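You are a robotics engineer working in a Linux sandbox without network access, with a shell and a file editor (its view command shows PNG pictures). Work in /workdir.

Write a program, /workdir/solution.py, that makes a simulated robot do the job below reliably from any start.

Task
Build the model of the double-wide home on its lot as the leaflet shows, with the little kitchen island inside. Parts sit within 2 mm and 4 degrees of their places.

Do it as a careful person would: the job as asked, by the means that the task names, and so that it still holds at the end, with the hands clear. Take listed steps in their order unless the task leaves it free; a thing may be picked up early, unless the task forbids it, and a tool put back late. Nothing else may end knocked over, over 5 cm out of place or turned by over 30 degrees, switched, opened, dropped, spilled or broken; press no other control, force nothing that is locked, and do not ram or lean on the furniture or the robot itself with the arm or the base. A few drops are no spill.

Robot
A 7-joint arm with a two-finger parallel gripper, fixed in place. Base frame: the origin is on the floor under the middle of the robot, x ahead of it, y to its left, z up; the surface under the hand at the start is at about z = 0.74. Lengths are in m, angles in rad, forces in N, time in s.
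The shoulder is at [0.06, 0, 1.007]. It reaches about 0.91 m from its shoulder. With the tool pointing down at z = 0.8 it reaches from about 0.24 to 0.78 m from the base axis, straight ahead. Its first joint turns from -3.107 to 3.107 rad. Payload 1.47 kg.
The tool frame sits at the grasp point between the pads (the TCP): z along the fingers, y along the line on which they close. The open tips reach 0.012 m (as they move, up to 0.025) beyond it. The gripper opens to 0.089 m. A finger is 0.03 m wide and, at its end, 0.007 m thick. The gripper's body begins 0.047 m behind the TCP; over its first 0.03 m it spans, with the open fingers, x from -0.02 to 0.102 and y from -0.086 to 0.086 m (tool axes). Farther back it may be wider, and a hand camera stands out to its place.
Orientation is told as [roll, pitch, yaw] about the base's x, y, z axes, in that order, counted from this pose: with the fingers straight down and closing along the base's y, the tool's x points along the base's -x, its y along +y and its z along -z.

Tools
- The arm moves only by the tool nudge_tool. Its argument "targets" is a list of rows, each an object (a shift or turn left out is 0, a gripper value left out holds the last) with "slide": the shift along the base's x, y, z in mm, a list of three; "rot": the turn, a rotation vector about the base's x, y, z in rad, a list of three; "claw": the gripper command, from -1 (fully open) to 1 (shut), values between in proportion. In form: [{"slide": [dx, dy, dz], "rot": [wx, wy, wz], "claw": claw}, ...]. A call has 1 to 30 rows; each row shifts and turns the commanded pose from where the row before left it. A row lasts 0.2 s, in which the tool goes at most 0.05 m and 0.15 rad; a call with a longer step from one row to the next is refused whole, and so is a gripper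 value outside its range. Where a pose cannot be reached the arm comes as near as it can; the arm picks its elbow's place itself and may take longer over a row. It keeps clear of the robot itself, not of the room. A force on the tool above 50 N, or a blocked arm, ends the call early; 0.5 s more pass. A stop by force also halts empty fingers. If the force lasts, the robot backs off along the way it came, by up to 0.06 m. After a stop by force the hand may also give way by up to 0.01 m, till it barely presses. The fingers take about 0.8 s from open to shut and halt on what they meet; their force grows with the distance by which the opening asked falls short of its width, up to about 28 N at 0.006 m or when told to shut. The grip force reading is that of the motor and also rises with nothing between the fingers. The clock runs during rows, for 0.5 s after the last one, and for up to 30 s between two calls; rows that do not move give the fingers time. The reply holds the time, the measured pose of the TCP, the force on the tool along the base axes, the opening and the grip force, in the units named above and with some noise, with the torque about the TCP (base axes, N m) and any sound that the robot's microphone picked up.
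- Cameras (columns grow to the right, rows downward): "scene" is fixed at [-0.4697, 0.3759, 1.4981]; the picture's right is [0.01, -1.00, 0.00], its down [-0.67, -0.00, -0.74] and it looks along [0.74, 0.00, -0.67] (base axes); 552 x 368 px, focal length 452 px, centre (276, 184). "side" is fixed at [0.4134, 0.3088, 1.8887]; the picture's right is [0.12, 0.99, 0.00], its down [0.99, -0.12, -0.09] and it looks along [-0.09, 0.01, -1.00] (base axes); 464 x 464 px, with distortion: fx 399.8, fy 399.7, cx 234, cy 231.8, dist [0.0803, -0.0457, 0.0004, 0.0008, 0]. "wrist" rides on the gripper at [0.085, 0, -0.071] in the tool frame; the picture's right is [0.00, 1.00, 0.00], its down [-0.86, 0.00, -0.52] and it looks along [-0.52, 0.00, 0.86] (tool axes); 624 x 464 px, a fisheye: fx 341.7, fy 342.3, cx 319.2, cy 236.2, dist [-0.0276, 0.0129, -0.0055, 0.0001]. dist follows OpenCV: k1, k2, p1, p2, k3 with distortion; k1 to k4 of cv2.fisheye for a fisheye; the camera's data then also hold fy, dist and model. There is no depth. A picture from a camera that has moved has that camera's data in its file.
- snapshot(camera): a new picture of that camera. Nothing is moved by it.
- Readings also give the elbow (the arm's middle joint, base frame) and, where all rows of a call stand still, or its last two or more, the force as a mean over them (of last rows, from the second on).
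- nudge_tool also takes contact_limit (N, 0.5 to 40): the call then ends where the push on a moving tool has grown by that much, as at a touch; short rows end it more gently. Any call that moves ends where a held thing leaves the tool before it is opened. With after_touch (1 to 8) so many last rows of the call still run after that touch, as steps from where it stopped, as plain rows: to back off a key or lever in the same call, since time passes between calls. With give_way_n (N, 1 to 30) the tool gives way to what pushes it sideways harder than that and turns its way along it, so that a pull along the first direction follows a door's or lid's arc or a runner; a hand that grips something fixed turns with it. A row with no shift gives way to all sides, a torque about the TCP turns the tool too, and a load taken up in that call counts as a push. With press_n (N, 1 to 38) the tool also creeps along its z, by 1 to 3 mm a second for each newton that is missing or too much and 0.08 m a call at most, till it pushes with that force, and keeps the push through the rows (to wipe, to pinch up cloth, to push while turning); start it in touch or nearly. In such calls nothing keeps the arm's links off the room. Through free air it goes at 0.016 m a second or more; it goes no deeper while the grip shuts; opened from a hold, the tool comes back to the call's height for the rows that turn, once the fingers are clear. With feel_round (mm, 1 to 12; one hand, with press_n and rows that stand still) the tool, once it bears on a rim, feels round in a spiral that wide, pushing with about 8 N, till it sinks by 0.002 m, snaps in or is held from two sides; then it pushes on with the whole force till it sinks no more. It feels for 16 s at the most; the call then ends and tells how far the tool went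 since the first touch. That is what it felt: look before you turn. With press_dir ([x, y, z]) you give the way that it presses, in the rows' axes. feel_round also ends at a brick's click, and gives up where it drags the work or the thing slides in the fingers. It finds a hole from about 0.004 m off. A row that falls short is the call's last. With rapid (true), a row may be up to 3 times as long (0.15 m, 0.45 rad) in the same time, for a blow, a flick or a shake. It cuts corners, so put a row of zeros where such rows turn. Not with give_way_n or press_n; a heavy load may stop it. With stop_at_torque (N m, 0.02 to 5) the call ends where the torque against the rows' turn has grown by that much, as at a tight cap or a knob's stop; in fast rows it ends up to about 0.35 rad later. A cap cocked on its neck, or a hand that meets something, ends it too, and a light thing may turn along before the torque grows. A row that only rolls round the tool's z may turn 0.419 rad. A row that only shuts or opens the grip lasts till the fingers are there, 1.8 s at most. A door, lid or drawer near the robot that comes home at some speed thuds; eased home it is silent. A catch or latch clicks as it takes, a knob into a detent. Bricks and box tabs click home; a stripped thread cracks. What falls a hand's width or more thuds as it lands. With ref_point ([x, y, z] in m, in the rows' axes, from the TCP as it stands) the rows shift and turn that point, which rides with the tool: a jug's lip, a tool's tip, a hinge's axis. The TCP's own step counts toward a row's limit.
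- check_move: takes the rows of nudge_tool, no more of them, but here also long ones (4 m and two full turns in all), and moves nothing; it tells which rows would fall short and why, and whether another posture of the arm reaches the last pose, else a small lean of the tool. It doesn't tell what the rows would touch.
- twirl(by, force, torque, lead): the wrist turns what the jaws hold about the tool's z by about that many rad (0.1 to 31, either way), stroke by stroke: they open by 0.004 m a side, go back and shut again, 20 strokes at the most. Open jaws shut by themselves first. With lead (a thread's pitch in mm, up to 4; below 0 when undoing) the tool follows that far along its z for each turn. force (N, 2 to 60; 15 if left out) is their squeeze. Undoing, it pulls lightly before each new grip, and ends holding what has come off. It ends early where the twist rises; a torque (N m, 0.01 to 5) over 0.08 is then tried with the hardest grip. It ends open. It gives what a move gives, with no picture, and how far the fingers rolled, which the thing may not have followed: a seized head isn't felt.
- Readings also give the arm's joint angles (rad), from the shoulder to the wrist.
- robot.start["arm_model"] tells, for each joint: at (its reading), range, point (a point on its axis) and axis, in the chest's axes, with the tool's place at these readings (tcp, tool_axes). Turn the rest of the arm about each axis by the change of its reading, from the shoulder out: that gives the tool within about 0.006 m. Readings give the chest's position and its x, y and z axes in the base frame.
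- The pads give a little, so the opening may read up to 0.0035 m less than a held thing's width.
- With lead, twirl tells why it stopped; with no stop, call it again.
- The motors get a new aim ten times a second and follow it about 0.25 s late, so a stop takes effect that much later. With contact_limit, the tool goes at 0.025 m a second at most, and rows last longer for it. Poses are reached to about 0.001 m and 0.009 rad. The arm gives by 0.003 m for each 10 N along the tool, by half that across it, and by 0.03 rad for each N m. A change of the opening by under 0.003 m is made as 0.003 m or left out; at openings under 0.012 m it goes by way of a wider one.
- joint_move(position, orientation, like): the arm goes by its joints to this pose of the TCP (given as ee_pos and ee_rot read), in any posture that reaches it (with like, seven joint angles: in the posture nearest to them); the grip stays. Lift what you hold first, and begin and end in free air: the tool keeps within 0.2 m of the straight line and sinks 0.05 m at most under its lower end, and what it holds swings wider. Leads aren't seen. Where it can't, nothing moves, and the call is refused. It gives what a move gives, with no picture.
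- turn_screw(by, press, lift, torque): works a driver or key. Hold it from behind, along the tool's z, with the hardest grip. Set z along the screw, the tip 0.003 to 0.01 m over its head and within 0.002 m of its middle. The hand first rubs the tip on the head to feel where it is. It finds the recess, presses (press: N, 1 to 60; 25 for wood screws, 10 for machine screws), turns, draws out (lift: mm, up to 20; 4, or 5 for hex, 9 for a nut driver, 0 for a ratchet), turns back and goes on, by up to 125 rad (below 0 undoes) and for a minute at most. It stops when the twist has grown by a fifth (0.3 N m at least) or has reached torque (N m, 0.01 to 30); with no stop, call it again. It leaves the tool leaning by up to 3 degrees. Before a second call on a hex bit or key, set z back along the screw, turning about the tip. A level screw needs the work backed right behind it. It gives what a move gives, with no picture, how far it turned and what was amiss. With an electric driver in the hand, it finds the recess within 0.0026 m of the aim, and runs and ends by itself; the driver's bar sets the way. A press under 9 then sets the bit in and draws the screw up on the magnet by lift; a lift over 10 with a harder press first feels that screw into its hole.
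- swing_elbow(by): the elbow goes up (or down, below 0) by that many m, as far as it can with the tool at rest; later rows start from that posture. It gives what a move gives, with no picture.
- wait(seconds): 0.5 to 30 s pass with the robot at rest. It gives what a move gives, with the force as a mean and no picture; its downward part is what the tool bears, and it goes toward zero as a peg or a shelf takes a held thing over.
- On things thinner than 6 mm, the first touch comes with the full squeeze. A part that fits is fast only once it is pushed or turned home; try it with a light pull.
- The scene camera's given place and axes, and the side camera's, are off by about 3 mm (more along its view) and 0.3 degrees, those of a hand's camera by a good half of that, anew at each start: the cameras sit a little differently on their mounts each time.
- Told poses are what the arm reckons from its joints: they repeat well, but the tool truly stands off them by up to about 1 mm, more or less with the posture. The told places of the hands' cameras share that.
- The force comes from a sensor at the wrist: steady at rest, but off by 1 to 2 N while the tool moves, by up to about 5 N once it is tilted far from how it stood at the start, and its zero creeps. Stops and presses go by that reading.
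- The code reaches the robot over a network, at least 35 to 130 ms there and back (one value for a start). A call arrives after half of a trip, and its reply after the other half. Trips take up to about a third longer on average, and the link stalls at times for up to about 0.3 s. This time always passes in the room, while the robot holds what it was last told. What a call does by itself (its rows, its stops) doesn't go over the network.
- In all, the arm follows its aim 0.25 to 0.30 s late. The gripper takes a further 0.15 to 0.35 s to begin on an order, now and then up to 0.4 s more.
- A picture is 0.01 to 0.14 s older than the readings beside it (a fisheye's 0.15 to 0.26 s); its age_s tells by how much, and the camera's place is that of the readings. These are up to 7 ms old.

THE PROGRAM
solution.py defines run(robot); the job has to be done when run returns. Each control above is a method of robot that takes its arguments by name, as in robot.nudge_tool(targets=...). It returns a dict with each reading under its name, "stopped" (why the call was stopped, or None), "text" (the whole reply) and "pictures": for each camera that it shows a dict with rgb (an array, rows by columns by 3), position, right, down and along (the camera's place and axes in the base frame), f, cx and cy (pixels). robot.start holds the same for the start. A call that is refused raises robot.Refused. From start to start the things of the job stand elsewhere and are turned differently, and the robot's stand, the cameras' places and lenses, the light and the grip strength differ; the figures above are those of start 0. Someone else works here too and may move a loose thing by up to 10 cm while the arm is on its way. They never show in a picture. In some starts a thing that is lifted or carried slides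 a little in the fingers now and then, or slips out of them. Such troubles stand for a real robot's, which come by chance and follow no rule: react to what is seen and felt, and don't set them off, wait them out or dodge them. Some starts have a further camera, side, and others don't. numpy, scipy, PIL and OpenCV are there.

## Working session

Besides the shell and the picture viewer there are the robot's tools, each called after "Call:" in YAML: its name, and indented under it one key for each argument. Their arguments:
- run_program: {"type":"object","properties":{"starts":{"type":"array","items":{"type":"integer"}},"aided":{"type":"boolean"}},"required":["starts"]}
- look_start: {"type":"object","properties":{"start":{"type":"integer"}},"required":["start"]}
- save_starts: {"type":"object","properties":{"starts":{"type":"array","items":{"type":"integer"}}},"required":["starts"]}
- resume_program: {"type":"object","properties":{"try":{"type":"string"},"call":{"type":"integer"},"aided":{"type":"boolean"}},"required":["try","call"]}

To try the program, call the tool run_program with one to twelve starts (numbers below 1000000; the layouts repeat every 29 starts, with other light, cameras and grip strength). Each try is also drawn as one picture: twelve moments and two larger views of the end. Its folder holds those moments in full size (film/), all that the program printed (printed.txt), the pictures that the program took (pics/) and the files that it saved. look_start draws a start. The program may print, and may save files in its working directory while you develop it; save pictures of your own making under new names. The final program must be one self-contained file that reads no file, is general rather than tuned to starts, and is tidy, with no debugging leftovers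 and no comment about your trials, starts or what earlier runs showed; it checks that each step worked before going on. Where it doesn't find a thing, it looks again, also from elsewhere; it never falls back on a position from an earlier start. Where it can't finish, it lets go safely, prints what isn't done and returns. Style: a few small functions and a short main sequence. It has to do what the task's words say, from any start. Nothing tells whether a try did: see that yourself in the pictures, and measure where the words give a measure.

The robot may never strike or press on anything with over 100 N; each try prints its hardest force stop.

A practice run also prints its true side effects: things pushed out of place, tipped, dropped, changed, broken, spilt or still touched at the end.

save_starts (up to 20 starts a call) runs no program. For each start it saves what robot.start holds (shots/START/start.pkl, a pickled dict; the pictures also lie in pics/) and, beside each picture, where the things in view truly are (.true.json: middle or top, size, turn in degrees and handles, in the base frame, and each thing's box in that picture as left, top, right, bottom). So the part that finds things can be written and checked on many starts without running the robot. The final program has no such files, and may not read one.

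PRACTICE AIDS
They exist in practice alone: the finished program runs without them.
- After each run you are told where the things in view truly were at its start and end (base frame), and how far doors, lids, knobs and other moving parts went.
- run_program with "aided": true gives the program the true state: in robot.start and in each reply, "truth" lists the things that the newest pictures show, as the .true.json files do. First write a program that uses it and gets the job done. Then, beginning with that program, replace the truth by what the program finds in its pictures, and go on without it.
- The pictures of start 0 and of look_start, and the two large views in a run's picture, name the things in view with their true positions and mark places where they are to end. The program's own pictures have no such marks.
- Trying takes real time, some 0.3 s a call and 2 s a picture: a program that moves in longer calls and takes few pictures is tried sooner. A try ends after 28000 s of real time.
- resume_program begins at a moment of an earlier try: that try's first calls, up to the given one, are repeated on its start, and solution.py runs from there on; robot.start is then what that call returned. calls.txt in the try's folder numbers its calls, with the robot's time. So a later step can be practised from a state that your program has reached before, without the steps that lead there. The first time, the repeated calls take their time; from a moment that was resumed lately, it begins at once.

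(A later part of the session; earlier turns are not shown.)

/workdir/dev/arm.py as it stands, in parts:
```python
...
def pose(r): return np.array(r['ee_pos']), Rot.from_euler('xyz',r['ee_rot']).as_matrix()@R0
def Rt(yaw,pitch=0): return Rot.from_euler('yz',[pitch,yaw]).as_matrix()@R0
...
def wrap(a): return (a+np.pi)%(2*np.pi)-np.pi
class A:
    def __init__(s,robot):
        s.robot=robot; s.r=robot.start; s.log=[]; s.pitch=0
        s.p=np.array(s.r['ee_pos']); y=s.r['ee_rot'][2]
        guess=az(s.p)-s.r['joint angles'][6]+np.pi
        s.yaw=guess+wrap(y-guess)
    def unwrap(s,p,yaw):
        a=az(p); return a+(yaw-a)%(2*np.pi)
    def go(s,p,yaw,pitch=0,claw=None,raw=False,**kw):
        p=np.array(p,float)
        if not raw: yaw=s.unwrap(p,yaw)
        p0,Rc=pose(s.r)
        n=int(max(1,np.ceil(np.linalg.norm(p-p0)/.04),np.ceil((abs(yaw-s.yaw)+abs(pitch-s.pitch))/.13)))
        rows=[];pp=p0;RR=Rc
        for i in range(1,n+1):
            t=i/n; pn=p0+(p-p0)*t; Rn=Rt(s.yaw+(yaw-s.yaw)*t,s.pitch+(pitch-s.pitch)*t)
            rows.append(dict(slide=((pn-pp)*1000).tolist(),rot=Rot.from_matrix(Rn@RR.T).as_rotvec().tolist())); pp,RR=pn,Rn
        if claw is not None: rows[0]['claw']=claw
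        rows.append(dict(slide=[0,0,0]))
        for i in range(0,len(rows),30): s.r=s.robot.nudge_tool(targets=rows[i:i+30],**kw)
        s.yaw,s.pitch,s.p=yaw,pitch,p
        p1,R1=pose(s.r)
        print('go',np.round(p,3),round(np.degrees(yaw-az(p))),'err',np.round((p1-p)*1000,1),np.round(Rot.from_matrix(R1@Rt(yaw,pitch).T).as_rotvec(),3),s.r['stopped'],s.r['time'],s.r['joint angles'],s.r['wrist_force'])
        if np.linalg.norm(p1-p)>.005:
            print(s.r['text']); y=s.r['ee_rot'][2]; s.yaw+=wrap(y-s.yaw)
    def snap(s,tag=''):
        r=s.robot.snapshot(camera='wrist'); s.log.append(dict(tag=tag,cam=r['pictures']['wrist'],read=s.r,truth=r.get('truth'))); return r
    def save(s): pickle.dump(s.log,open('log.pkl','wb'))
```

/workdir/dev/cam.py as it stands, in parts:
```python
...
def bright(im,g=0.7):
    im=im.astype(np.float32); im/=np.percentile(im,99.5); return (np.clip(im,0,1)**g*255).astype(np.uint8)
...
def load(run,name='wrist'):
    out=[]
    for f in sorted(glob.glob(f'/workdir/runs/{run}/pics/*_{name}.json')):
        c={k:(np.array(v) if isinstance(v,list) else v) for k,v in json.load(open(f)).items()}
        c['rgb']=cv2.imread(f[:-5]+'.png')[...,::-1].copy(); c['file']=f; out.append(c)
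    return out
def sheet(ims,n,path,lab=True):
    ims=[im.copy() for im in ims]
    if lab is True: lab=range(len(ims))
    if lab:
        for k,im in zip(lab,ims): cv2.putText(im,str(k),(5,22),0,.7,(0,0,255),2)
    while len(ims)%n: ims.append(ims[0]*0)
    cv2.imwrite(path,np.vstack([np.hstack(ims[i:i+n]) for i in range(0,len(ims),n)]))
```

View /workdir/view/a.png

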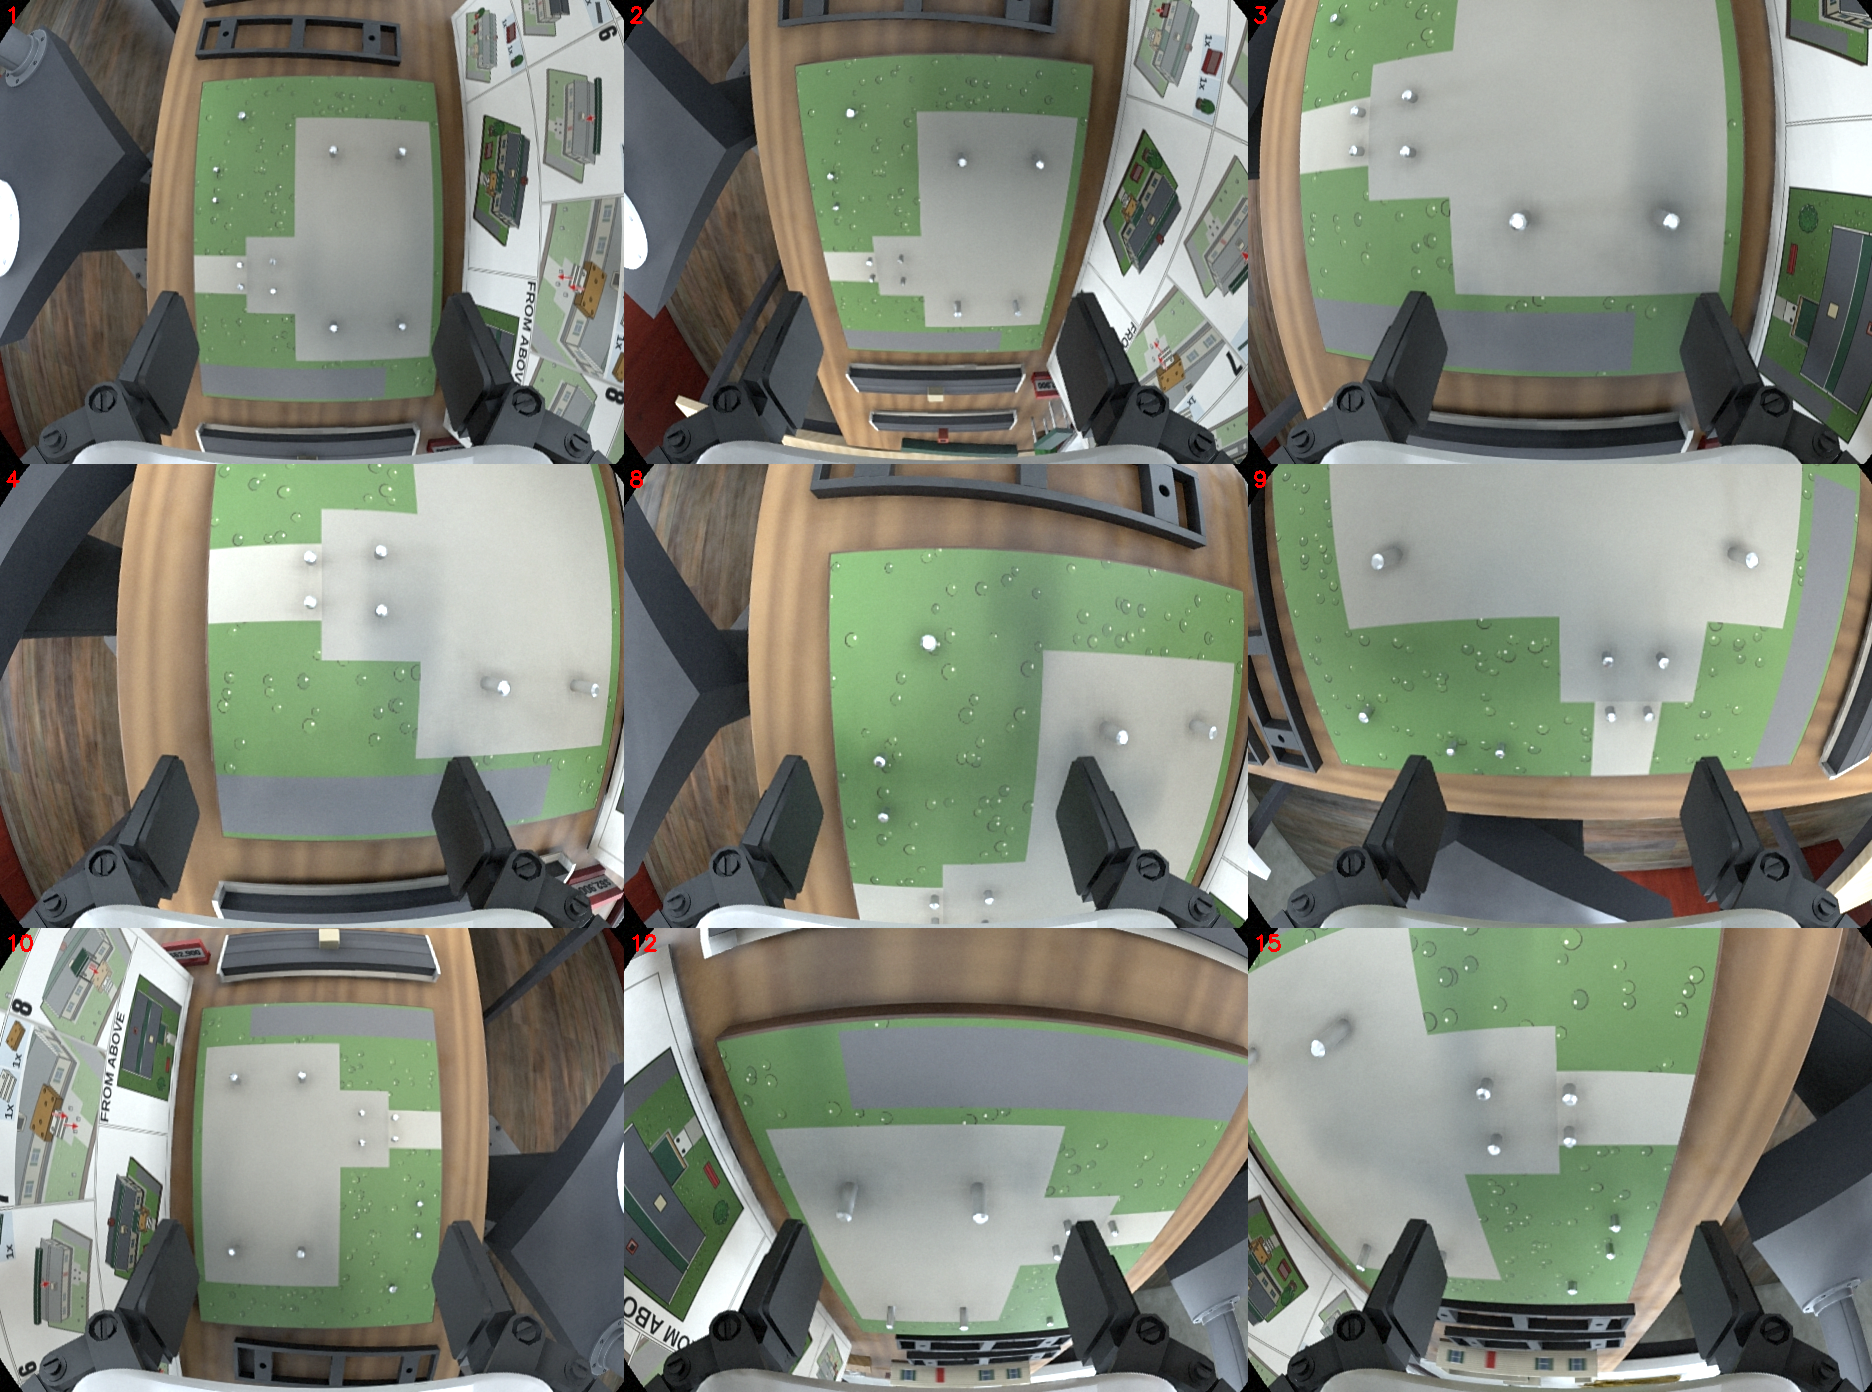

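View /workdir/view/b.png

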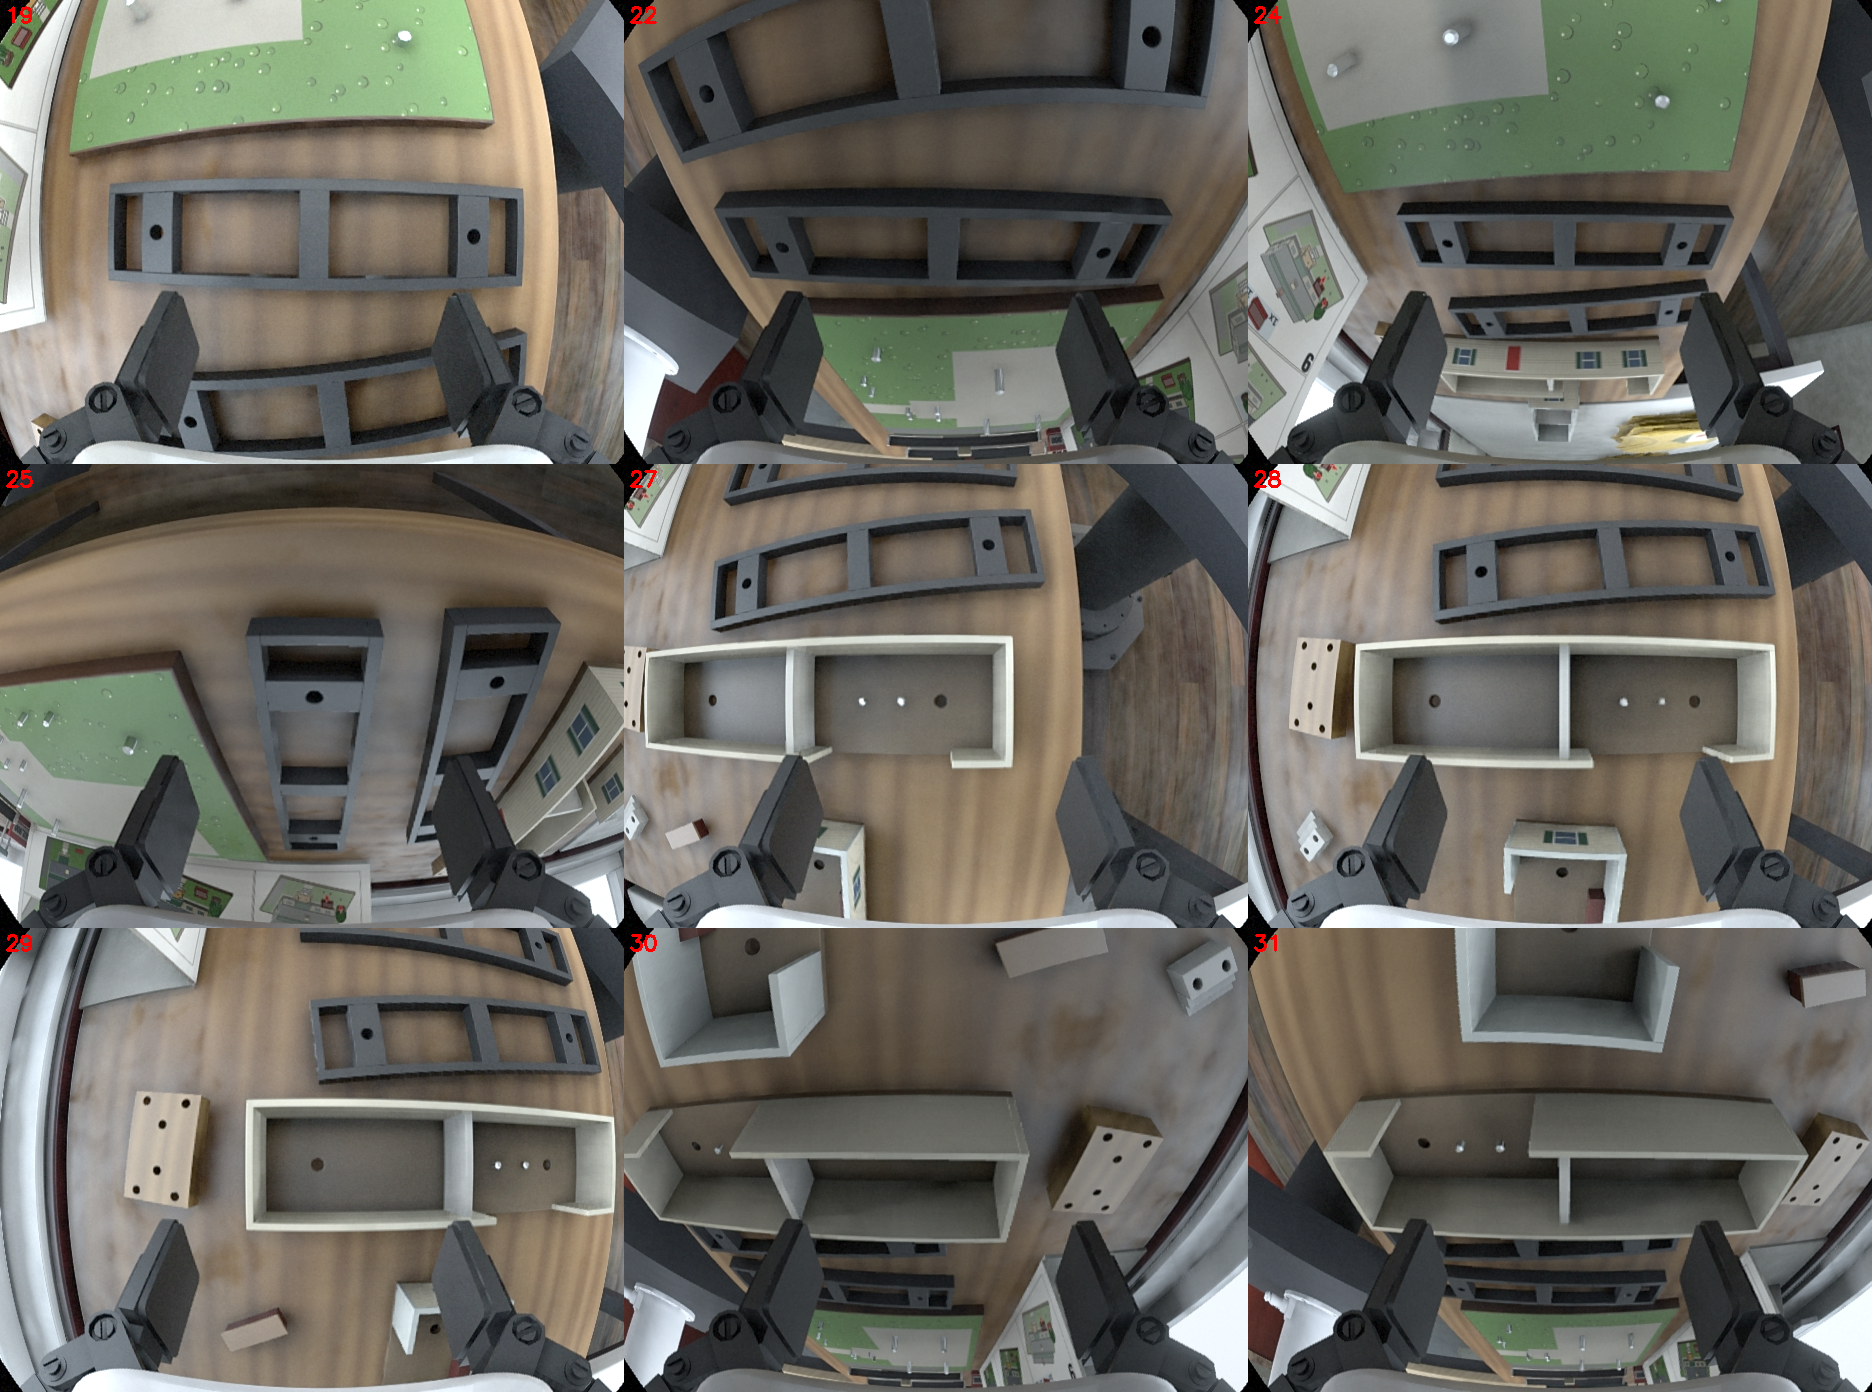

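```bash
cd /workdir; python3 - <<'E'
s=open('dev/arm.py').read()
s=s.replace("p0,Rc=pose(s.r)\n","p0,Rc=s.p,s.R\n").replace("s.yaw=guess+wrap(y-guess)","s.yaw=guess+wrap(y-guess); s.R=pose(s.r)[1]")
s=s.replace("s.yaw,s.pitch,s.p=yaw,pitch,p","s.yaw,s.pitch,s.p,s.R=yaw,pitch,p,RR")
s=s.replace("print(s.r['text']); y=s.r['ee_rot'][2]; s.yaw+=wrap(y-s.yaw)","print(s.r['text']); y=s.r['ee_rot'][2]; s.yaw+=wrap(y-s.yaw); s.p,s.R=p1,R1; s.pitch=s.r['ee_rot'][1]")
open('dev/arm.py','w').write(s)
E
cat > solution.py <<'E'
import sys; sys.path.insert(0,'/workdir/dev')
from arm import *
def run(robot):
    a=A(robot); T={}
    for t in robot.start['truth']:
        if 'yaw' in t: T.setdefault(t['name'],t)
    def view(tag,c,yaw,tilt,d,zmin):
        R=Rt(yaw,np.radians(31.2-tilt)); al=R@np.array([-.5175,0,.8557])
        p=np.array(c)-al*d-R@CAM
        if p[2]<zmin: p=p-al*(zmin-p[2])/-al[2]
        if np.linalg.norm(p[:2]-a.p[:2])>.04 or abs(a.unwrap(p,yaw)-a.yaw)>.5:
            hi=max(.86,p[2],a.p[2])
            a.go([*a.p[:2],hi],a.yaw,a.pitch,raw=True); a.go([*p[:2],hi],yaw,np.radians(31.2-tilt))
        a.go(p,yaw,np.radians(31.2-tilt)); a.snap(tag); a.save()
    lot=T['model lot']; ly=np.radians(lot['yaw']); ex=np.array([np.cos(ly),np.sin(ly),0]); ey=np.array([-ex[1],ex[0],0])
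    L=np.array(lot['centre']); L[2]=.75
    f=ly+np.pi/2
    for n in ['cooler roof','chimney roof','ridge cap']:
        t=T[n]; c=np.array(t['centre']); y=np.radians(t['yaw']); e=np.array([np.cos(y),np.sin(y),0]); top=t['foot_top_z'][1]
        view(n,c,y-np.pi/2,0,.14,top+.03)
        view(n,c,y-np.pi/2,55,.14,top+.03)
        view(n,c-.08*e,y-.4,55,.13,top+.03)
        view(n,c-.08*e,y-.4,15,.13,top+.03)
        view(n,c,y+np.pi/2,55,.14,top+.03)
        view(n,c,y+np.pi/2,10,.14,top+.03)
    for n in ['yard sign','porch canopy','model tree','model porch','model stairway','model island','grey model section']:
        t=T[n]; c=np.array(t['centre']); top=t['foot_top_z'][1]
        if n=='model porch':
            a.go([*a.p[:2],.9],a.yaw,raw=True); a.go(L-.06*ey+[0,0,.15],f+np.pi/2); 
            a.r=robot.swing_elbow(by=.2); print(a.r['text'])
            a.go(L-.4*ex+[0,0,.15],f-np.pi/2)
        sg=1 if (c-L)@ex>0 else -1
        if 'grey' in n:
            for da,tilt in ((1.57,10),(1.57,45),(.0,40),(0,10)): view(n,c,f+da,tilt,.14,top+.03)
        else:
          for da,tilt in ((.1,31),(.1,60),(.9,5),(1.3,50)):
            view(n,c,(f+sg*da) ,tilt,.125,top+.03)
E
```

```text
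(no output)
```

Call:
run_program:
  starts: [11]
  aided: true

```text
start 11: the program ran to its end; ended at 204 s after 174 calls; force stops 0; side effects: none; picture: runs/006_start11/film.png
truly, at the start (base frame, m): model lot middle [0.352, 0.298, 0.755], turned -43.0 degrees; model chassis middle [0.197, 0.415, 0.746], turned 44.0 degrees; model chassis middle [0.133, 0.467, 0.746], turned 51.0 degrees; cream model section middle [0.098, 0.539, 0.76], turned 45.0 degrees; grey model section middle [-0.016, 0.66, 0.76], turned -48.0 degrees; model island middle [0.107, 0.678, 0.746], turned -111.0 degrees; cooler roof middle [0.497, 0.151, 0.755], turned 48.0 degrees; chimney roof middle [0.587, 0.08, 0.758], turned 49.0 degrees; ridge cap middle [0.677, 0.037, 0.752], turned 36.0 degrees; model porch middle [0.212, 0.64, 0.748], turned -52.0 degrees; model stairway middle [0.156, 0.73, 0.746], turned 88.0 degrees; porch canopy middle [0.684, 0.202, 0.768], turned 115.0 degrees; model tree middle [0.758, 0.152, 0.778], turned -116.0 degrees; yard sign middle [0.597, 0.252, 0.758], turned -137.0 degrees; model leaflet middle [0.457, 0.446, 0.89], turned -45.0 degrees; wide window middle [0.535, 0.535, 1.085], slid to -0.0 (shut 0.0, open 0.3)
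truly, at the end (base frame, m): model lot middle [0.352, 0.298, 0.755], turned -43.0 degrees; model chassis middle [0.197, 0.415, 0.746], turned 44.0 degrees; model chassis middle [0.133, 0.467, 0.746], turned 51.0 degrees; cream model section middle [0.099, 0.537, 0.76], turned 42.0 degrees; grey model section middle [-0.016, 0.66, 0.76], turned -48.0 degrees; model island middle [0.107, 0.678, 0.746], turned -111.0 degrees; cooler roof middle [0.497, 0.151, 0.755], turned 48.0 degrees; chimney roof middle [0.516, 0.05, 0.758], turned 48.0 degrees; ridge cap middle [0.677, 0.037, 0.752], turned 36.0 degrees; model porch middle [0.212, 0.64, 0.748], turned -52.0 degrees; model stairway middle [0.156, 0.73, 0.746], turned 88.0 degrees; porch canopy middle [0.684, 0.202, 0.768], turned 115.0 degrees; model tree middle [0.758, 0.152, 0.778], turned -116.0 degrees; folded yellow t-shirt middle [-0.285, 0.634, 0.771], turned -44.0 degrees; folded yellow t-shirt middle [-0.286, 0.639, 0.75], turned -46.0 degrees
truly, parts that move: wide window slides from 0 (shut) to 300 (open) mm: -0 at the start, -0 to -0 on the way, -0 at the end
0.0887
grasp_force: 0.0
joint angles: [0.888, 1.51, 1.726, 1.337, -1.55, 1.588, -3.065]
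elbow: [0.2039, 0.259, 1.0329]
out of reach, approached as far as the arm can: row 9 (row 9: joint 7 at its end (1 is at the shoulder); short by 0.002 m and 0.087 rad)
joints allow a turn about the tool's z of: [6.109, 0.0]
chest position: [-0.0, -0.0001, 1.0069]
chest axes: [[1.0, 0.0, 0.0], [0.0, 1.0, 0.0], [0.0, 0.0, 1.0]]
hardest press of base, trunk or arm so far: 69 N
stops so far: 2
go [-0.016  0.66   0.811] 40 err [ 7.1  1.2 45.9] [-0.068 -0.055 -0.234] None 199.1 [0.885, 1.545, 1.763, 1.351, -1.597, 1.611, -3.06] [0.0, 0.0, 0.5]
time: 199.1
ee_pos: [-0.0092, 0.6615, 0.857]
ee_rot: [0.002, -0.153, 2.156]
wrist_force: [0.0, 0.0, 0.5]
wrist_torque: [0.0, 0.0, 0.0]
opening: 0.0887
grasp_force: 0.0
joint angles: [0.885, 1.545, 1.763, 1.351, -1.597, 1.611, -3.06]
elbow: [0.205, 0.2588, 1.0249]
out of reach, approached as far as the arm can: row 1 (row 1: joint 7 at its end (1 is at the shoulder); short by 0.015 m and 0.087 rad)
joints allow a turn about the tool's z of: [6.109, 0.0]
chest position: [-0.0, -0.0001, 1.0069]
chest axes: [[1.0, 0.0, 0.0], [0.0, 1.0, 0.0], [0.0, 0.0, 1.0]]
hardest press of base, trunk or arm so far: 69 N
stops so far: 2
go [-0.009  0.662  0.86 ] 28 err [-0.3 -0.1  0. ] [-0.001  0.002  0.   ] None 200.2 [0.887, 1.538, 1.765, 1.349, -1.593, 1.614, -3.061] [0.3, 0.1, 0.5]
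go [-0.013  0.664  0.86 ] 311 err [ 3.2 -2.1  0. ] [-0.     0.002  1.336] None 201.8 [0.887, 1.538, 1.765, 1.349, -1.593, 1.614, -3.061] [0.2, 0.0, 0.3]
go [-0.013  0.664  0.811] 311 err [ 3.1 -1.8 -0.1] [-0.002  0.002  1.335] None 203.0 [0.869, 1.609, 1.712, 1.381, -1.648, 1.55, -3.054] [0.4, -0.2, 0.5]
go [0.003 0.681 0.81 ] 312 err [-12.3 -17.9   1.5] [ 0.555 -0.039  1.301] None 203.9 [0.876, 1.587, 1.691, 1.363, -1.616, 1.538, -3.06] [0.2, 0.1, 0.5]
time: 203.9
ee_pos: [-0.0091, 0.6627, 0.8115]
ee_rot: [0.007, -0.147, 2.154]
wrist_force: [0.2, 0.1, 0.5]
wrist_torque: [-0.02, 0.03, 0.01]
opening: 0.0887
grasp_force: 0.0
joint angles: [0.876, 1.587, 1.691, 1.363, -1.616, 1.538, -3.06]
elbow: [0.2079, 0.2581, 1.0091]
out of reach, approached as far as the arm can: row 1 (row 1: joint 7 at its end (1 is at the shoulder); short by 0.004 m and 0.087 rad)
joints allow a turn about the tool's z of: [6.109, 0.0]
chest position: [-0.0, -0.0001, 1.0069]
chest axes: [[1.0, 0.0, 0.0], [0.0, 1.0, 0.0], [0.0, 0.0, 1.0]]
hardest press of base, trunk or arm so far: 69 N
stops so far: 2
```

```bash
cd /workdir; grep -E '^go|stop|reach|elbow|hardest' runs/006_start11/printed.txt | cut -c1-210 | awk 'NR%4==0 || !/None/' | head -120
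```

```text
go [0.524 0.127 0.86 ] 303 err [-0.6 -0.3  0.3] [ 0.    -0.002 -0.001] None 6.9 [0.136, 0.44, -0.058, 1.785, 0.422, 1.335, -2.519] [-0.3, 0.0, 0.1]
go [0.441 0.091 0.86 ] 12 err [ 0.9 -1.7 -0.1] [-0.001  0.001  0.   ] None 21.1 [0.201, -0.255, 0.066, 2.812, 0.459, 0.194, 2.538] [-0.2, -0.3, 0.1]
go [0.503 0.145 0.86 ] 120 err [ 2.3 -2.2  0.4] [-0.004 -0.001  0.006] None 31.1 [0.253, 0.318, -0.093, 1.948, 0.374, 1.176, 0.691] [-0.2, -0.2, -0.1]
go [0.614 0.056 0.86 ] 313 err [ 0.5 -2.5  0.6] [ 0.005 -0.     0.004] None 42.0 [0.087, 0.78, -0.211, 1.237, 0.456, 1.609, -2.623] [-0.2, 0.1, 0.2]
go [0.581 0.086 0.808] 310 err [ 0.6 -2.3  0. ] [ 0.002  0.002 -0.   ] None 48.1 [0.766, 0.375, -0.548, 2.222, -0.403, 0.391, -1.796] [0.2, 0.0, 0.1]
go [0.557 0.031 0.806] 23 err [-0.1 -2.   0.5] [0.002 0.002 0.001] None 62.1 [0.993, 0.885, -1.121, 1.785, 0.674, 1.274, 2.314] [0.4, 0.3, -0.1]
go [0.566 0.099 0.806] 128 err [-1.6 -1.5  0.3] [0.001 0.002 0.004] None 71.9 [1.332, 0.602, -1.042, 2.246, 0.442, 0.429, 0.744] [0.3, 0.2, 0.0]
elbow: [0.3511, -0.0451, 1.0501]
out of reach, approached as far as the arm can: row 1 (row 1: the arm is stretched; short by 0.033 m and 0.0 rad)
elbow: [0.3551, -0.0259, 0.98]
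out of reach, approached as far as the arm can: row 2 (row 2: joint 4 at its end (1 is at the shoulder); short by 0.006 m and 0.122 rad)
elbow: [0.3551, -0.0259, 0.98]
out of reach, approached as far as the arm can: row 1 (row 1: joint 4 at its end (1 is at the shoulder); short by 0.01 m and 0.122 rad)
elbow: [0.3549, -0.0261, 0.979]
out of reach, approached as far as the arm can: row 1 (row 1: joint 4 at its end (1 is at the shoulder); short by 0.003 m and 0.087 rad)
elbow: [0.3552, -0.0261, 0.9821]
out of reach, approached as far as the arm can: row 1 (row 1: joint 4 at its end (1 is at the shoulder); short by 0.006 m and 0.07 rad)
go [0.695 0.01  0.86 ] -56 err [ 1.4 -0.1  0.6] [ 0.    -0.002  0.006] None 88.9 [-0.108, 1.484, 0.108, -0.054, 0.222, 1.977, -2.217] [-0.1, 0.1, -0.1]
elbow: [0.356, -0.0171, 0.982]
out of reach, approached as far as the arm can: row 5 (row 5: joint 4 at its end (1 is at the shoulder); short by 0.007 m and 0.105 rad)
go [ 0.638 -0.004  0.795] 13 err [36.8  8.4 61. ] [ 0.008  0.084 -0.686] None 91.3 [-0.056, 1.482, 0.023, -0.068, 0.134, 2.061, -2.69] [0.2, 0.2, 0.4]
elbow: [0.3559, -0.0149, 0.9809]
out of reach, approached as far as the arm can: row 1 (row 1: joint 4 at its end (1 is at the shoulder); short by 0.006 m and 0.052 rad)
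go [0.682 0.03  0.86 ] 123 err [ -5.7 -24.6   0. ] [-0.8    0.601 -2.404] None 93.4 [-0.038, 1.464, 0.002, -0.052, 0.113, 2.056, -2.782] [0.1, 0.3, 0.1]
elbow: [0.357, -0.011, 0.986]
out of reach, approached as far as the arm can: row 2 (row 2: joint 4 at its end (1 is at the shoulder); short by 0.002 m and 0.105 rad)
elbow: [0.3571, -0.0099, 0.984]
out of reach, approached as far as the arm can: row 1 (row 1: joint 4 at its end (1 is at the shoulder); short by 0.002 m and 0.052 rad)
elbow: [0.3569, 0.0231, 0.9988]
out of reach, approached as far as the arm can: row 3 (row 3: joint 7 at its end (1 is at the shoulder); short by 0.003 m and 0.122 rad)
elbow: [0.3561, 0.0348, 1.003]
out of reach, approached as far as the arm can: row 1 (row 1: joint 7 at its end (1 is at the shoulder); short by 0.004 m and 0.122 rad)
elbow: [0.353, 0.0501, 1.012]
out of reach, approached as far as the arm can: row 1 (row 1: joint 7 at its end (1 is at the shoulder); short by 0.024 m and 0.087 rad)
elbow: [0.3531, 0.054, 1.0152]
out of reach, approached as far as the arm can: row 1 (row 1: joint 7 at its end (1 is at the shoulder); short by 0.025 m and 0.105 rad)
go [0.675 0.015 0.861] -4 err [ 0.  -0.1 -0.1] [-0.004  0.     0.001] None 101.2 [0.051, 1.424, 0.852, -0.014, -0.829, 2.063, -3.056] [0.2, 0.3, 0.1]
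elbow: [0.3491, 0.0671, 1.0303]
out of reach, approached as far as the arm can: row 1 (row 1: joint 4, 7 at its end (1 is at the shoulder); short by 0.016 m and 0.087 rad)
go [0.591 0.244 0.806] 28 err [  84.9 -227.1   54.3] [-0.37   0.784 -0.895] None 102.8 [0.066, 1.417, 1.14, -0.03, -1.115, 2.068, -3.06] [0.2, 0.4, 0.1]
elbow: [0.3491, 0.0671, 1.0303]
out of reach, approached as far as the arm can: row 1 (row 1: joint 4, 7 at its end (1 is at the shoulder); short by 0.018 m and 0.087 rad)
go [0.592 0.284 0.86 ] 70 err [  83.2 -266.5    0. ] [ 0.106 -0.091 -1.743] None 104.8 [0.065, 1.41, 1.243, -0.019, -1.216, 2.07, -3.061] [-0.1, 0.3, 0.2]
elbow: [0.3479, 0.0691, 1.0371]
out of reach, approached as far as the arm can: row 1 (row 1: joint 7 at its end (1 is at the shoulder); short by 0.017 m and 0.105 rad)
elbow: [0.3468, 0.0701, 1.0409]
out of reach, approached as far as the arm can: row 1 (row 1: joint 7 at its end (1 is at the shoulder); short by 0.018 m and 0.105 rad)
elbow: [0.3451, 0.0691, 1.0601]
out of reach, approached as far as the arm can: row 1 (row 1: joint 7 at its end (1 is at the shoulder); short by 0.01 m and 0.087 rad)
elbow: [0.3451, 0.0691, 1.0601]
out of reach, approached as far as the arm can: row 1 (row 1: joint 7 at its end (1 is at the shoulder); short by 0.01 m and 0.087 rad)
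elbow: [0.3451, 0.066, 1.06]
out of reach, approached as far as the arm can: row 1 (row 1: joint 7 at its end (1 is at the shoulder); short by 0.015 m and 0.087 rad)
elbow: [0.347, 0.061, 1.0601]
out of reach, approached as far as the arm can: row 1 (row 1: joint 7 at its end (1 is at the shoulder); short by 0.015 m and 0.087 rad)
go [0.681 0.029 0.861] -1 err [0.  0.  0.1] [ 0.002 -0.002 -0.001] None 112.0 [0.03, 1.396, 1.6, 0.082, -1.553, 2.08, -3.047] [0.4, 0.4, -0.4]
elbow: [0.3459, 0.0657, 1.059]
out of reach, approached as far as the arm can: row 1 (row 1: joint 7 at its end (1 is at the shoulder); short by 0.009 m and 0.087 rad)
go [0.667 0.18  0.826] 36 err [  16.2 -146.7   34.7] [-0.394  0.759 -0.83 ] None 113.6 [0.03, 1.396, 1.599, 0.093, -1.552, 2.072, -3.046] [0.3, 0.1, -0.1]
elbow: [0.3472, 0.0612, 1.059]
out of reach, approached as far as the arm can: row 1 (row 1: joint 7 at its end (1 is at the shoulder); short by 0.01 m and 0.087 rad)
go [0.679 0.233 0.861] 78 err [   1.  -164.2   -0.8] [ 0.11  -0.068 -1.378] None 116.0 [-0.182, 1.417, 1.663, 0.595, -1.532, 2.087, -3.051] [0.3, 0.3, -0.1]
elbow: [0.3541, -0.001, 1.0561]
out of reach, approached as far as the arm can: row 3 (row 3: joint 7 at its end (1 is at the shoulder); short by 0.007 m and 0.07 rad)
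elbow: [0.3539, -0.0059, 1.0558]
out of reach, approached as far as the arm can: row 1 (row 1: joint 7 at its end (1 is at the shoulder); short by 0.011 m and 0.087 rad)
elbow: [0.353, -0.0299, 1.0491]
out of reach, approached as far as the arm can: row 2 (row 2: joint 7 at its end (1 is at the shoulder); short by 0.005 m and 0.07 rad)
elbow: [0.3519, -0.038, 1.0479]
out of reach, approached as far as the arm can: row 1 (row 1: joint 7 at its end (1 is at the shoulder); short by 0.006 m and 0.087 rad)
elbow: [0.3519, -0.0391, 1.048]
out of reach, approached as far as the arm can: row 1 (row 1: joint 7 at its end (1 is at the shoulder); short by 0.017 m and 0.087 rad)
elbow: [0.352, -0.038, 1.048]
out of reach, approached as far as the arm can: row 1 (row 1: joint 7 at its end (1 is at the shoulder); short by 0.017 m and 0.087 rad)
go [0.679 0.08  0.86 ] 21 err [ 0.   0.  -0.4] [-0.002 -0.001  0.001] None 123.6 [-0.305, 1.466, 1.768, 0.859, -1.6, 2.07, -3.065] [0.6, 0.1, -0.1]
elbow: [0.3378, -0.104, 1.0309]
out of reach, approached as far as the arm can: row 4 (row 4: joint 7 at its end (1 is at the shoulder); short by 0.006 m and 0.07 rad)
go [0.731 0.116 0.846] 43 err [-36.2 -25.8  13.3] [-0.375  0.386 -0.303] None 125.8 [-0.541, 1.538, 1.817, 1.237, -1.62, 1.848, -3.058] [0.5, 0.4, 0.1]
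elbow: [0.337, -0.107, 1.0301]
out of reach, approached as far as the arm can: row 1 (row 1: joint 7 at its end (1 is at the shoulder); short by 0.006 m and 0.07 rad)
go [0.753 0.182 0.86 ] 84 err [-59.  -92.6  -0.3] [ 0.414 -0.175 -1.092] None 127.7 [-0.552, 1.515, 1.785, 1.241, -1.583, 1.822, -3.058] [0.3, 0.2, 0.1]
elbow: [0.3351, -0.1089, 1.0341]
out of reach, approached as far as the arm can: row 1 (row 1: joint 7 at its end (1 is at the shoulder); short by 0.009 m and 0.105 rad)
elbow: [0.3349, -0.1091, 1.0349]
out of reach, approached as far as the arm can: row 1 (row 1: joint 7 at its end (1 is at the shoulder); short by 0.009 m and 0.105 rad)
elbow: [0.3349, -0.1091, 1.0349]
out of reach, approached as far as the arm can: row 1 (row 1: joint 7 at its end (1 is at the shoulder); short by 0.006 m and 0.105 rad)
elbow: [0.3349, -0.1091, 1.0349]
out of reach, approached as far as the arm can: row 1 (row 1: joint 7 at its end (1 is at the shoulder); short by 0.006 m and 0.105 rad)
elbow: [0.3339, -0.1101, 1.0472]
out of reach, approached as far as the arm can: row 1 (row 1: joint 7 at its end (1 is at the shoulder); short by 0.027 m and 0.122 rad)
elbow: [0.332, -0.1109, 1.0532]
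out of reach, approached as far as the arm can: row 1
elbow: [0.332, -0.112, 1.0531]
out of reach, approached as far as the arm can: row 1 (row 1: joint 7 at its end (1 is at the shoulder); short by 0.02 m and 0.122 rad)
go [0.227 0.653 0.786] 326 err [-0.  -0.7 -0.7] [0.002 0.001 0.004] None 143.0 [0.695, 1.539, 1.597, 1.115, -1.55, 1.609, -2.056] [0.2, 0.6, 0.3]
go [0.245 0.637 0.86 ] 282 err [-8.6  5.5 22.8] [ 0.034 -0.095  0.087] stopped in row 15: the arm was blocked (forearm on something outside); the commanded pose is now the measured one 149.5 [0.682, 1.497, 1.79
elbow: [0.2539, 0.223, 1.0399]
hardest press of base, trunk or arm so far: 69 N
stops so far: 1
stopped in row 15: the arm was blocked (forearm on something outside); the commanded pose is now the measured one
go [0.245 0.637 0.786] 282 err [-6.5  8.9 96.8] [ 0.042 -0.096  0.076] stopped in row 3: the arm was blocked (forearm on something outside); the commanded pose is now the measured one 150.5 [0.686, 1.489, 1.777
elbow: [0.2532, 0.2238, 1.0422]
hardest press of base, trunk or arm so far: 69 N
stops so far: 2
stopped in row 3: the arm was blocked (forearm on something outside); the commanded pose is now the measured one
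elbow: [0.11, 0.29, 1.05]
out of reach, approached as far as the arm can: row 10 (row 10: the arm is stretched; short by 0.01 m and 0.087 rad)
hardest press of base, trunk or arm so far: 69 N
stops so far: 2
go [0.171 0.743 0.783] 320 err [  9.6 -27.2  66.9] [ 0.037 -0.055 -0.256] None 158.3 [1.23, 1.424, 1.51, 0.382, -1.518, 1.658, -1.997] [0.7, 0.0, 0.1]
elbow: [0.1071, 0.2907, 1.0471]
out of reach, approached as far as the arm can: row 1 (row 1: the arm is stretched; short by 0.019 m and 0.07 rad)
hardest press of base, trunk or arm so far: 69 N
stops so far: 2
elbow: [0.0948, 0.293, 1.0489]
out of reach, approached as far as the arm can: row 6 (row 6: the arm is stretched; short by 0.002 m and 0.07 rad)
hardest press of base, trunk or arm so far: 69 N
stops so far: 2
go [0.189 0.727 0.782] 276 err [-20.4   1.   76.3] [ 0.106 -0.603  0.481] None 164.5 [1.26, 1.407, 1.456, 0.408, -1.539, 1.627, -1.904] [0.4, 0.0, 0.2]
```

```bash
cd /workdir/dev; python3 -c "
from cam import *
import pickle
L=pickle.load(open('../runs/006_start11/log.pkl','rb')); print(len(L))
for i,l in enumerate(L): print(i,l['tag'],l['read']['time'],[t['centre'] for t in l['truth'] if t['name'] in('chimney roof','cream model section')])
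L=[l['cam'] for l in L]
ix=[0,1,2,3,4,6,8,10,12,13,14,16]
sheet([bright(L[i]['rgb'][...,::-1],.6) for i in ix],3,'../view/a.png',ix)
"
```

```text
46
0 cooler roof 5.6 [[0.098, 0.539, 0.76], [0.587, 0.08, 0.758]]
1 cooler roof 10.5 [[0.098, 0.539, 0.76], [0.587, 0.08, 0.758]]
2 cooler roof 22.5 [[0.098, 0.539, 0.76], [0.587, 0.08, 0.758]]
3 cooler roof 24.8 [[0.098, 0.539, 0.76], [0.587, 0.08, 0.758]]
4 cooler roof 32.3 [[0.098, 0.539, 0.76], [0.587, 0.08, 0.758]]
5 cooler roof 34.5 [[0.098, 0.539, 0.76], [0.587, 0.08, 0.758]]
6 chimney roof 43.2 [[0.098, 0.539, 0.76], [0.516, 0.05, 0.758]]
7 chimney roof 48.1 [[0.098, 0.539, 0.76], [0.516, 0.05, 0.758]]
8 chimney roof 60.0 [[0.098, 0.539, 0.76], [0.516, 0.05, 0.758]]
9 chimney roof 62.1 [[0.098, 0.539, 0.76], [0.516, 0.05, 0.758]]
10 chimney roof 69.6 [[0.098, 0.539, 0.76], [0.516, 0.05, 0.758]]
11 chimney roof 71.9 [[0.098, 0.539, 0.76], [0.516, 0.05, 0.758]]
12 ridge cap 80.2 [[0.098, 0.539, 0.76], [0.516, 0.05, 0.758]]
13 ridge cap 84.2 [[0.098, 0.539, 0.76], [0.516, 0.05, 0.758]]
14 ridge cap 87.7 [[0.098, 0.539, 0.76], [0.516, 0.05, 0.758]]
15 ridge cap 91.3 [[0.098, 0.539, 0.76], [0.516, 0.05, 0.758]]
16 ridge cap 94.2 [[0.098, 0.539, 0.76], [0.516, 0.05, 0.758]]
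17 ridge cap 97.3 [[0.098, 0.539, 0.76], [0.516, 0.05, 0.758]]
18 yard sign 100.1 [[0.098, 0.539, 0.76], [0.516, 0.05, 0.758]]
19 yard sign 102.8 [[0.098, 0.539, 0.76], [0.516, 0.05, 0.758]]
20 yard sign 105.5 [[0.098, 0.539, 0.76], [0.516, 0.05, 0.758]]
21 yard sign 108.3 [[0.098, 0.539, 0.76], [0.516, 0.05, 0.758]]
22 porch canopy 110.9 [[0.098, 0.539, 0.76], [0.516, 0.05, 0.758]]
23 porch canopy 113.6 [[0.098, 0.539, 0.76], [0.516, 0.05, 0.758]]
24 porch canopy 116.8 [[0.098, 0.539, 0.76], [0.516, 0.05, 0.758]]
25 porch canopy 119.8 [[0.098, 0.539, 0.76], [0.516, 0.05, 0.758]]
26 model tree 122.5 [[0.098, 0.539, 0.76], [0.516, 0.05, 0.758]]
27 model tree 125.8 [[0.098, 0.539, 0.76], [0.516, 0.05, 0.758]]
28 model tree 128.5 [[0.098, 0.539, 0.76], [0.516, 0.05, 0.758]]
29 model tree 131.2 [[0.098, 0.539, 0.76], [0.516, 0.05, 0.758]]
30 model porch 143.0 [[0.098, 0.539, 0.76], [0.516, 0.05, 0.758]]
31 model porch 144.7 [[0.098, 0.539, 0.76], [0.516, 0.05, 0.758]]
32 model porch 150.5 [[0.098, 0.539, 0.76], [0.516, 0.05, 0.758]]
33 model porch 153.4 [[0.098, 0.539, 0.76], [0.516, 0.05, 0.758]]
34 model stairway 158.3 [[0.098, 0.539, 0.76], [0.516, 0.05, 0.758]]
35 model stairway 160.4 [[0.098, 0.539, 0.76], [0.516, 0.05, 0.758]]
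36 model stairway 164.5 [[0.098, 0.539, 0.76], [0.516, 0.05, 0.758]]
37 model stairway 170.1 [[0.098, 0.539, 0.76], [0.516, 0.05, 0.758]]
38 model island 174.8 [[0.098, 0.539, 0.76], [0.516, 0.05, 0.758]]
39 model island 176.5 [[0.098, 0.539, 0.76], [0.516, 0.05, 0.758]]
40 model island 182.6 [[0.099, 0.537, 0.76], [0.516, 0.05, 0.758]]
41 model island 185.6 [[0.099, 0.537, 0.76], [0.516, 0.05, 0.758]]
42 grey model section 193.8 [[0.099, 0.537, 0.76], [0.516, 0.05, 0.758]]
43 grey model section 199.1 [[0.099, 0.537, 0.76], [0.516, 0.05, 0.758]]
44 grey model section 203.0 [[0.099, 0.537, 0.76], [0.516, 0.05, 0.758]]
45 grey model section 203.9 [[0.099, 0.537, 0.76], [0.516, 0.05, 0.758]]
```

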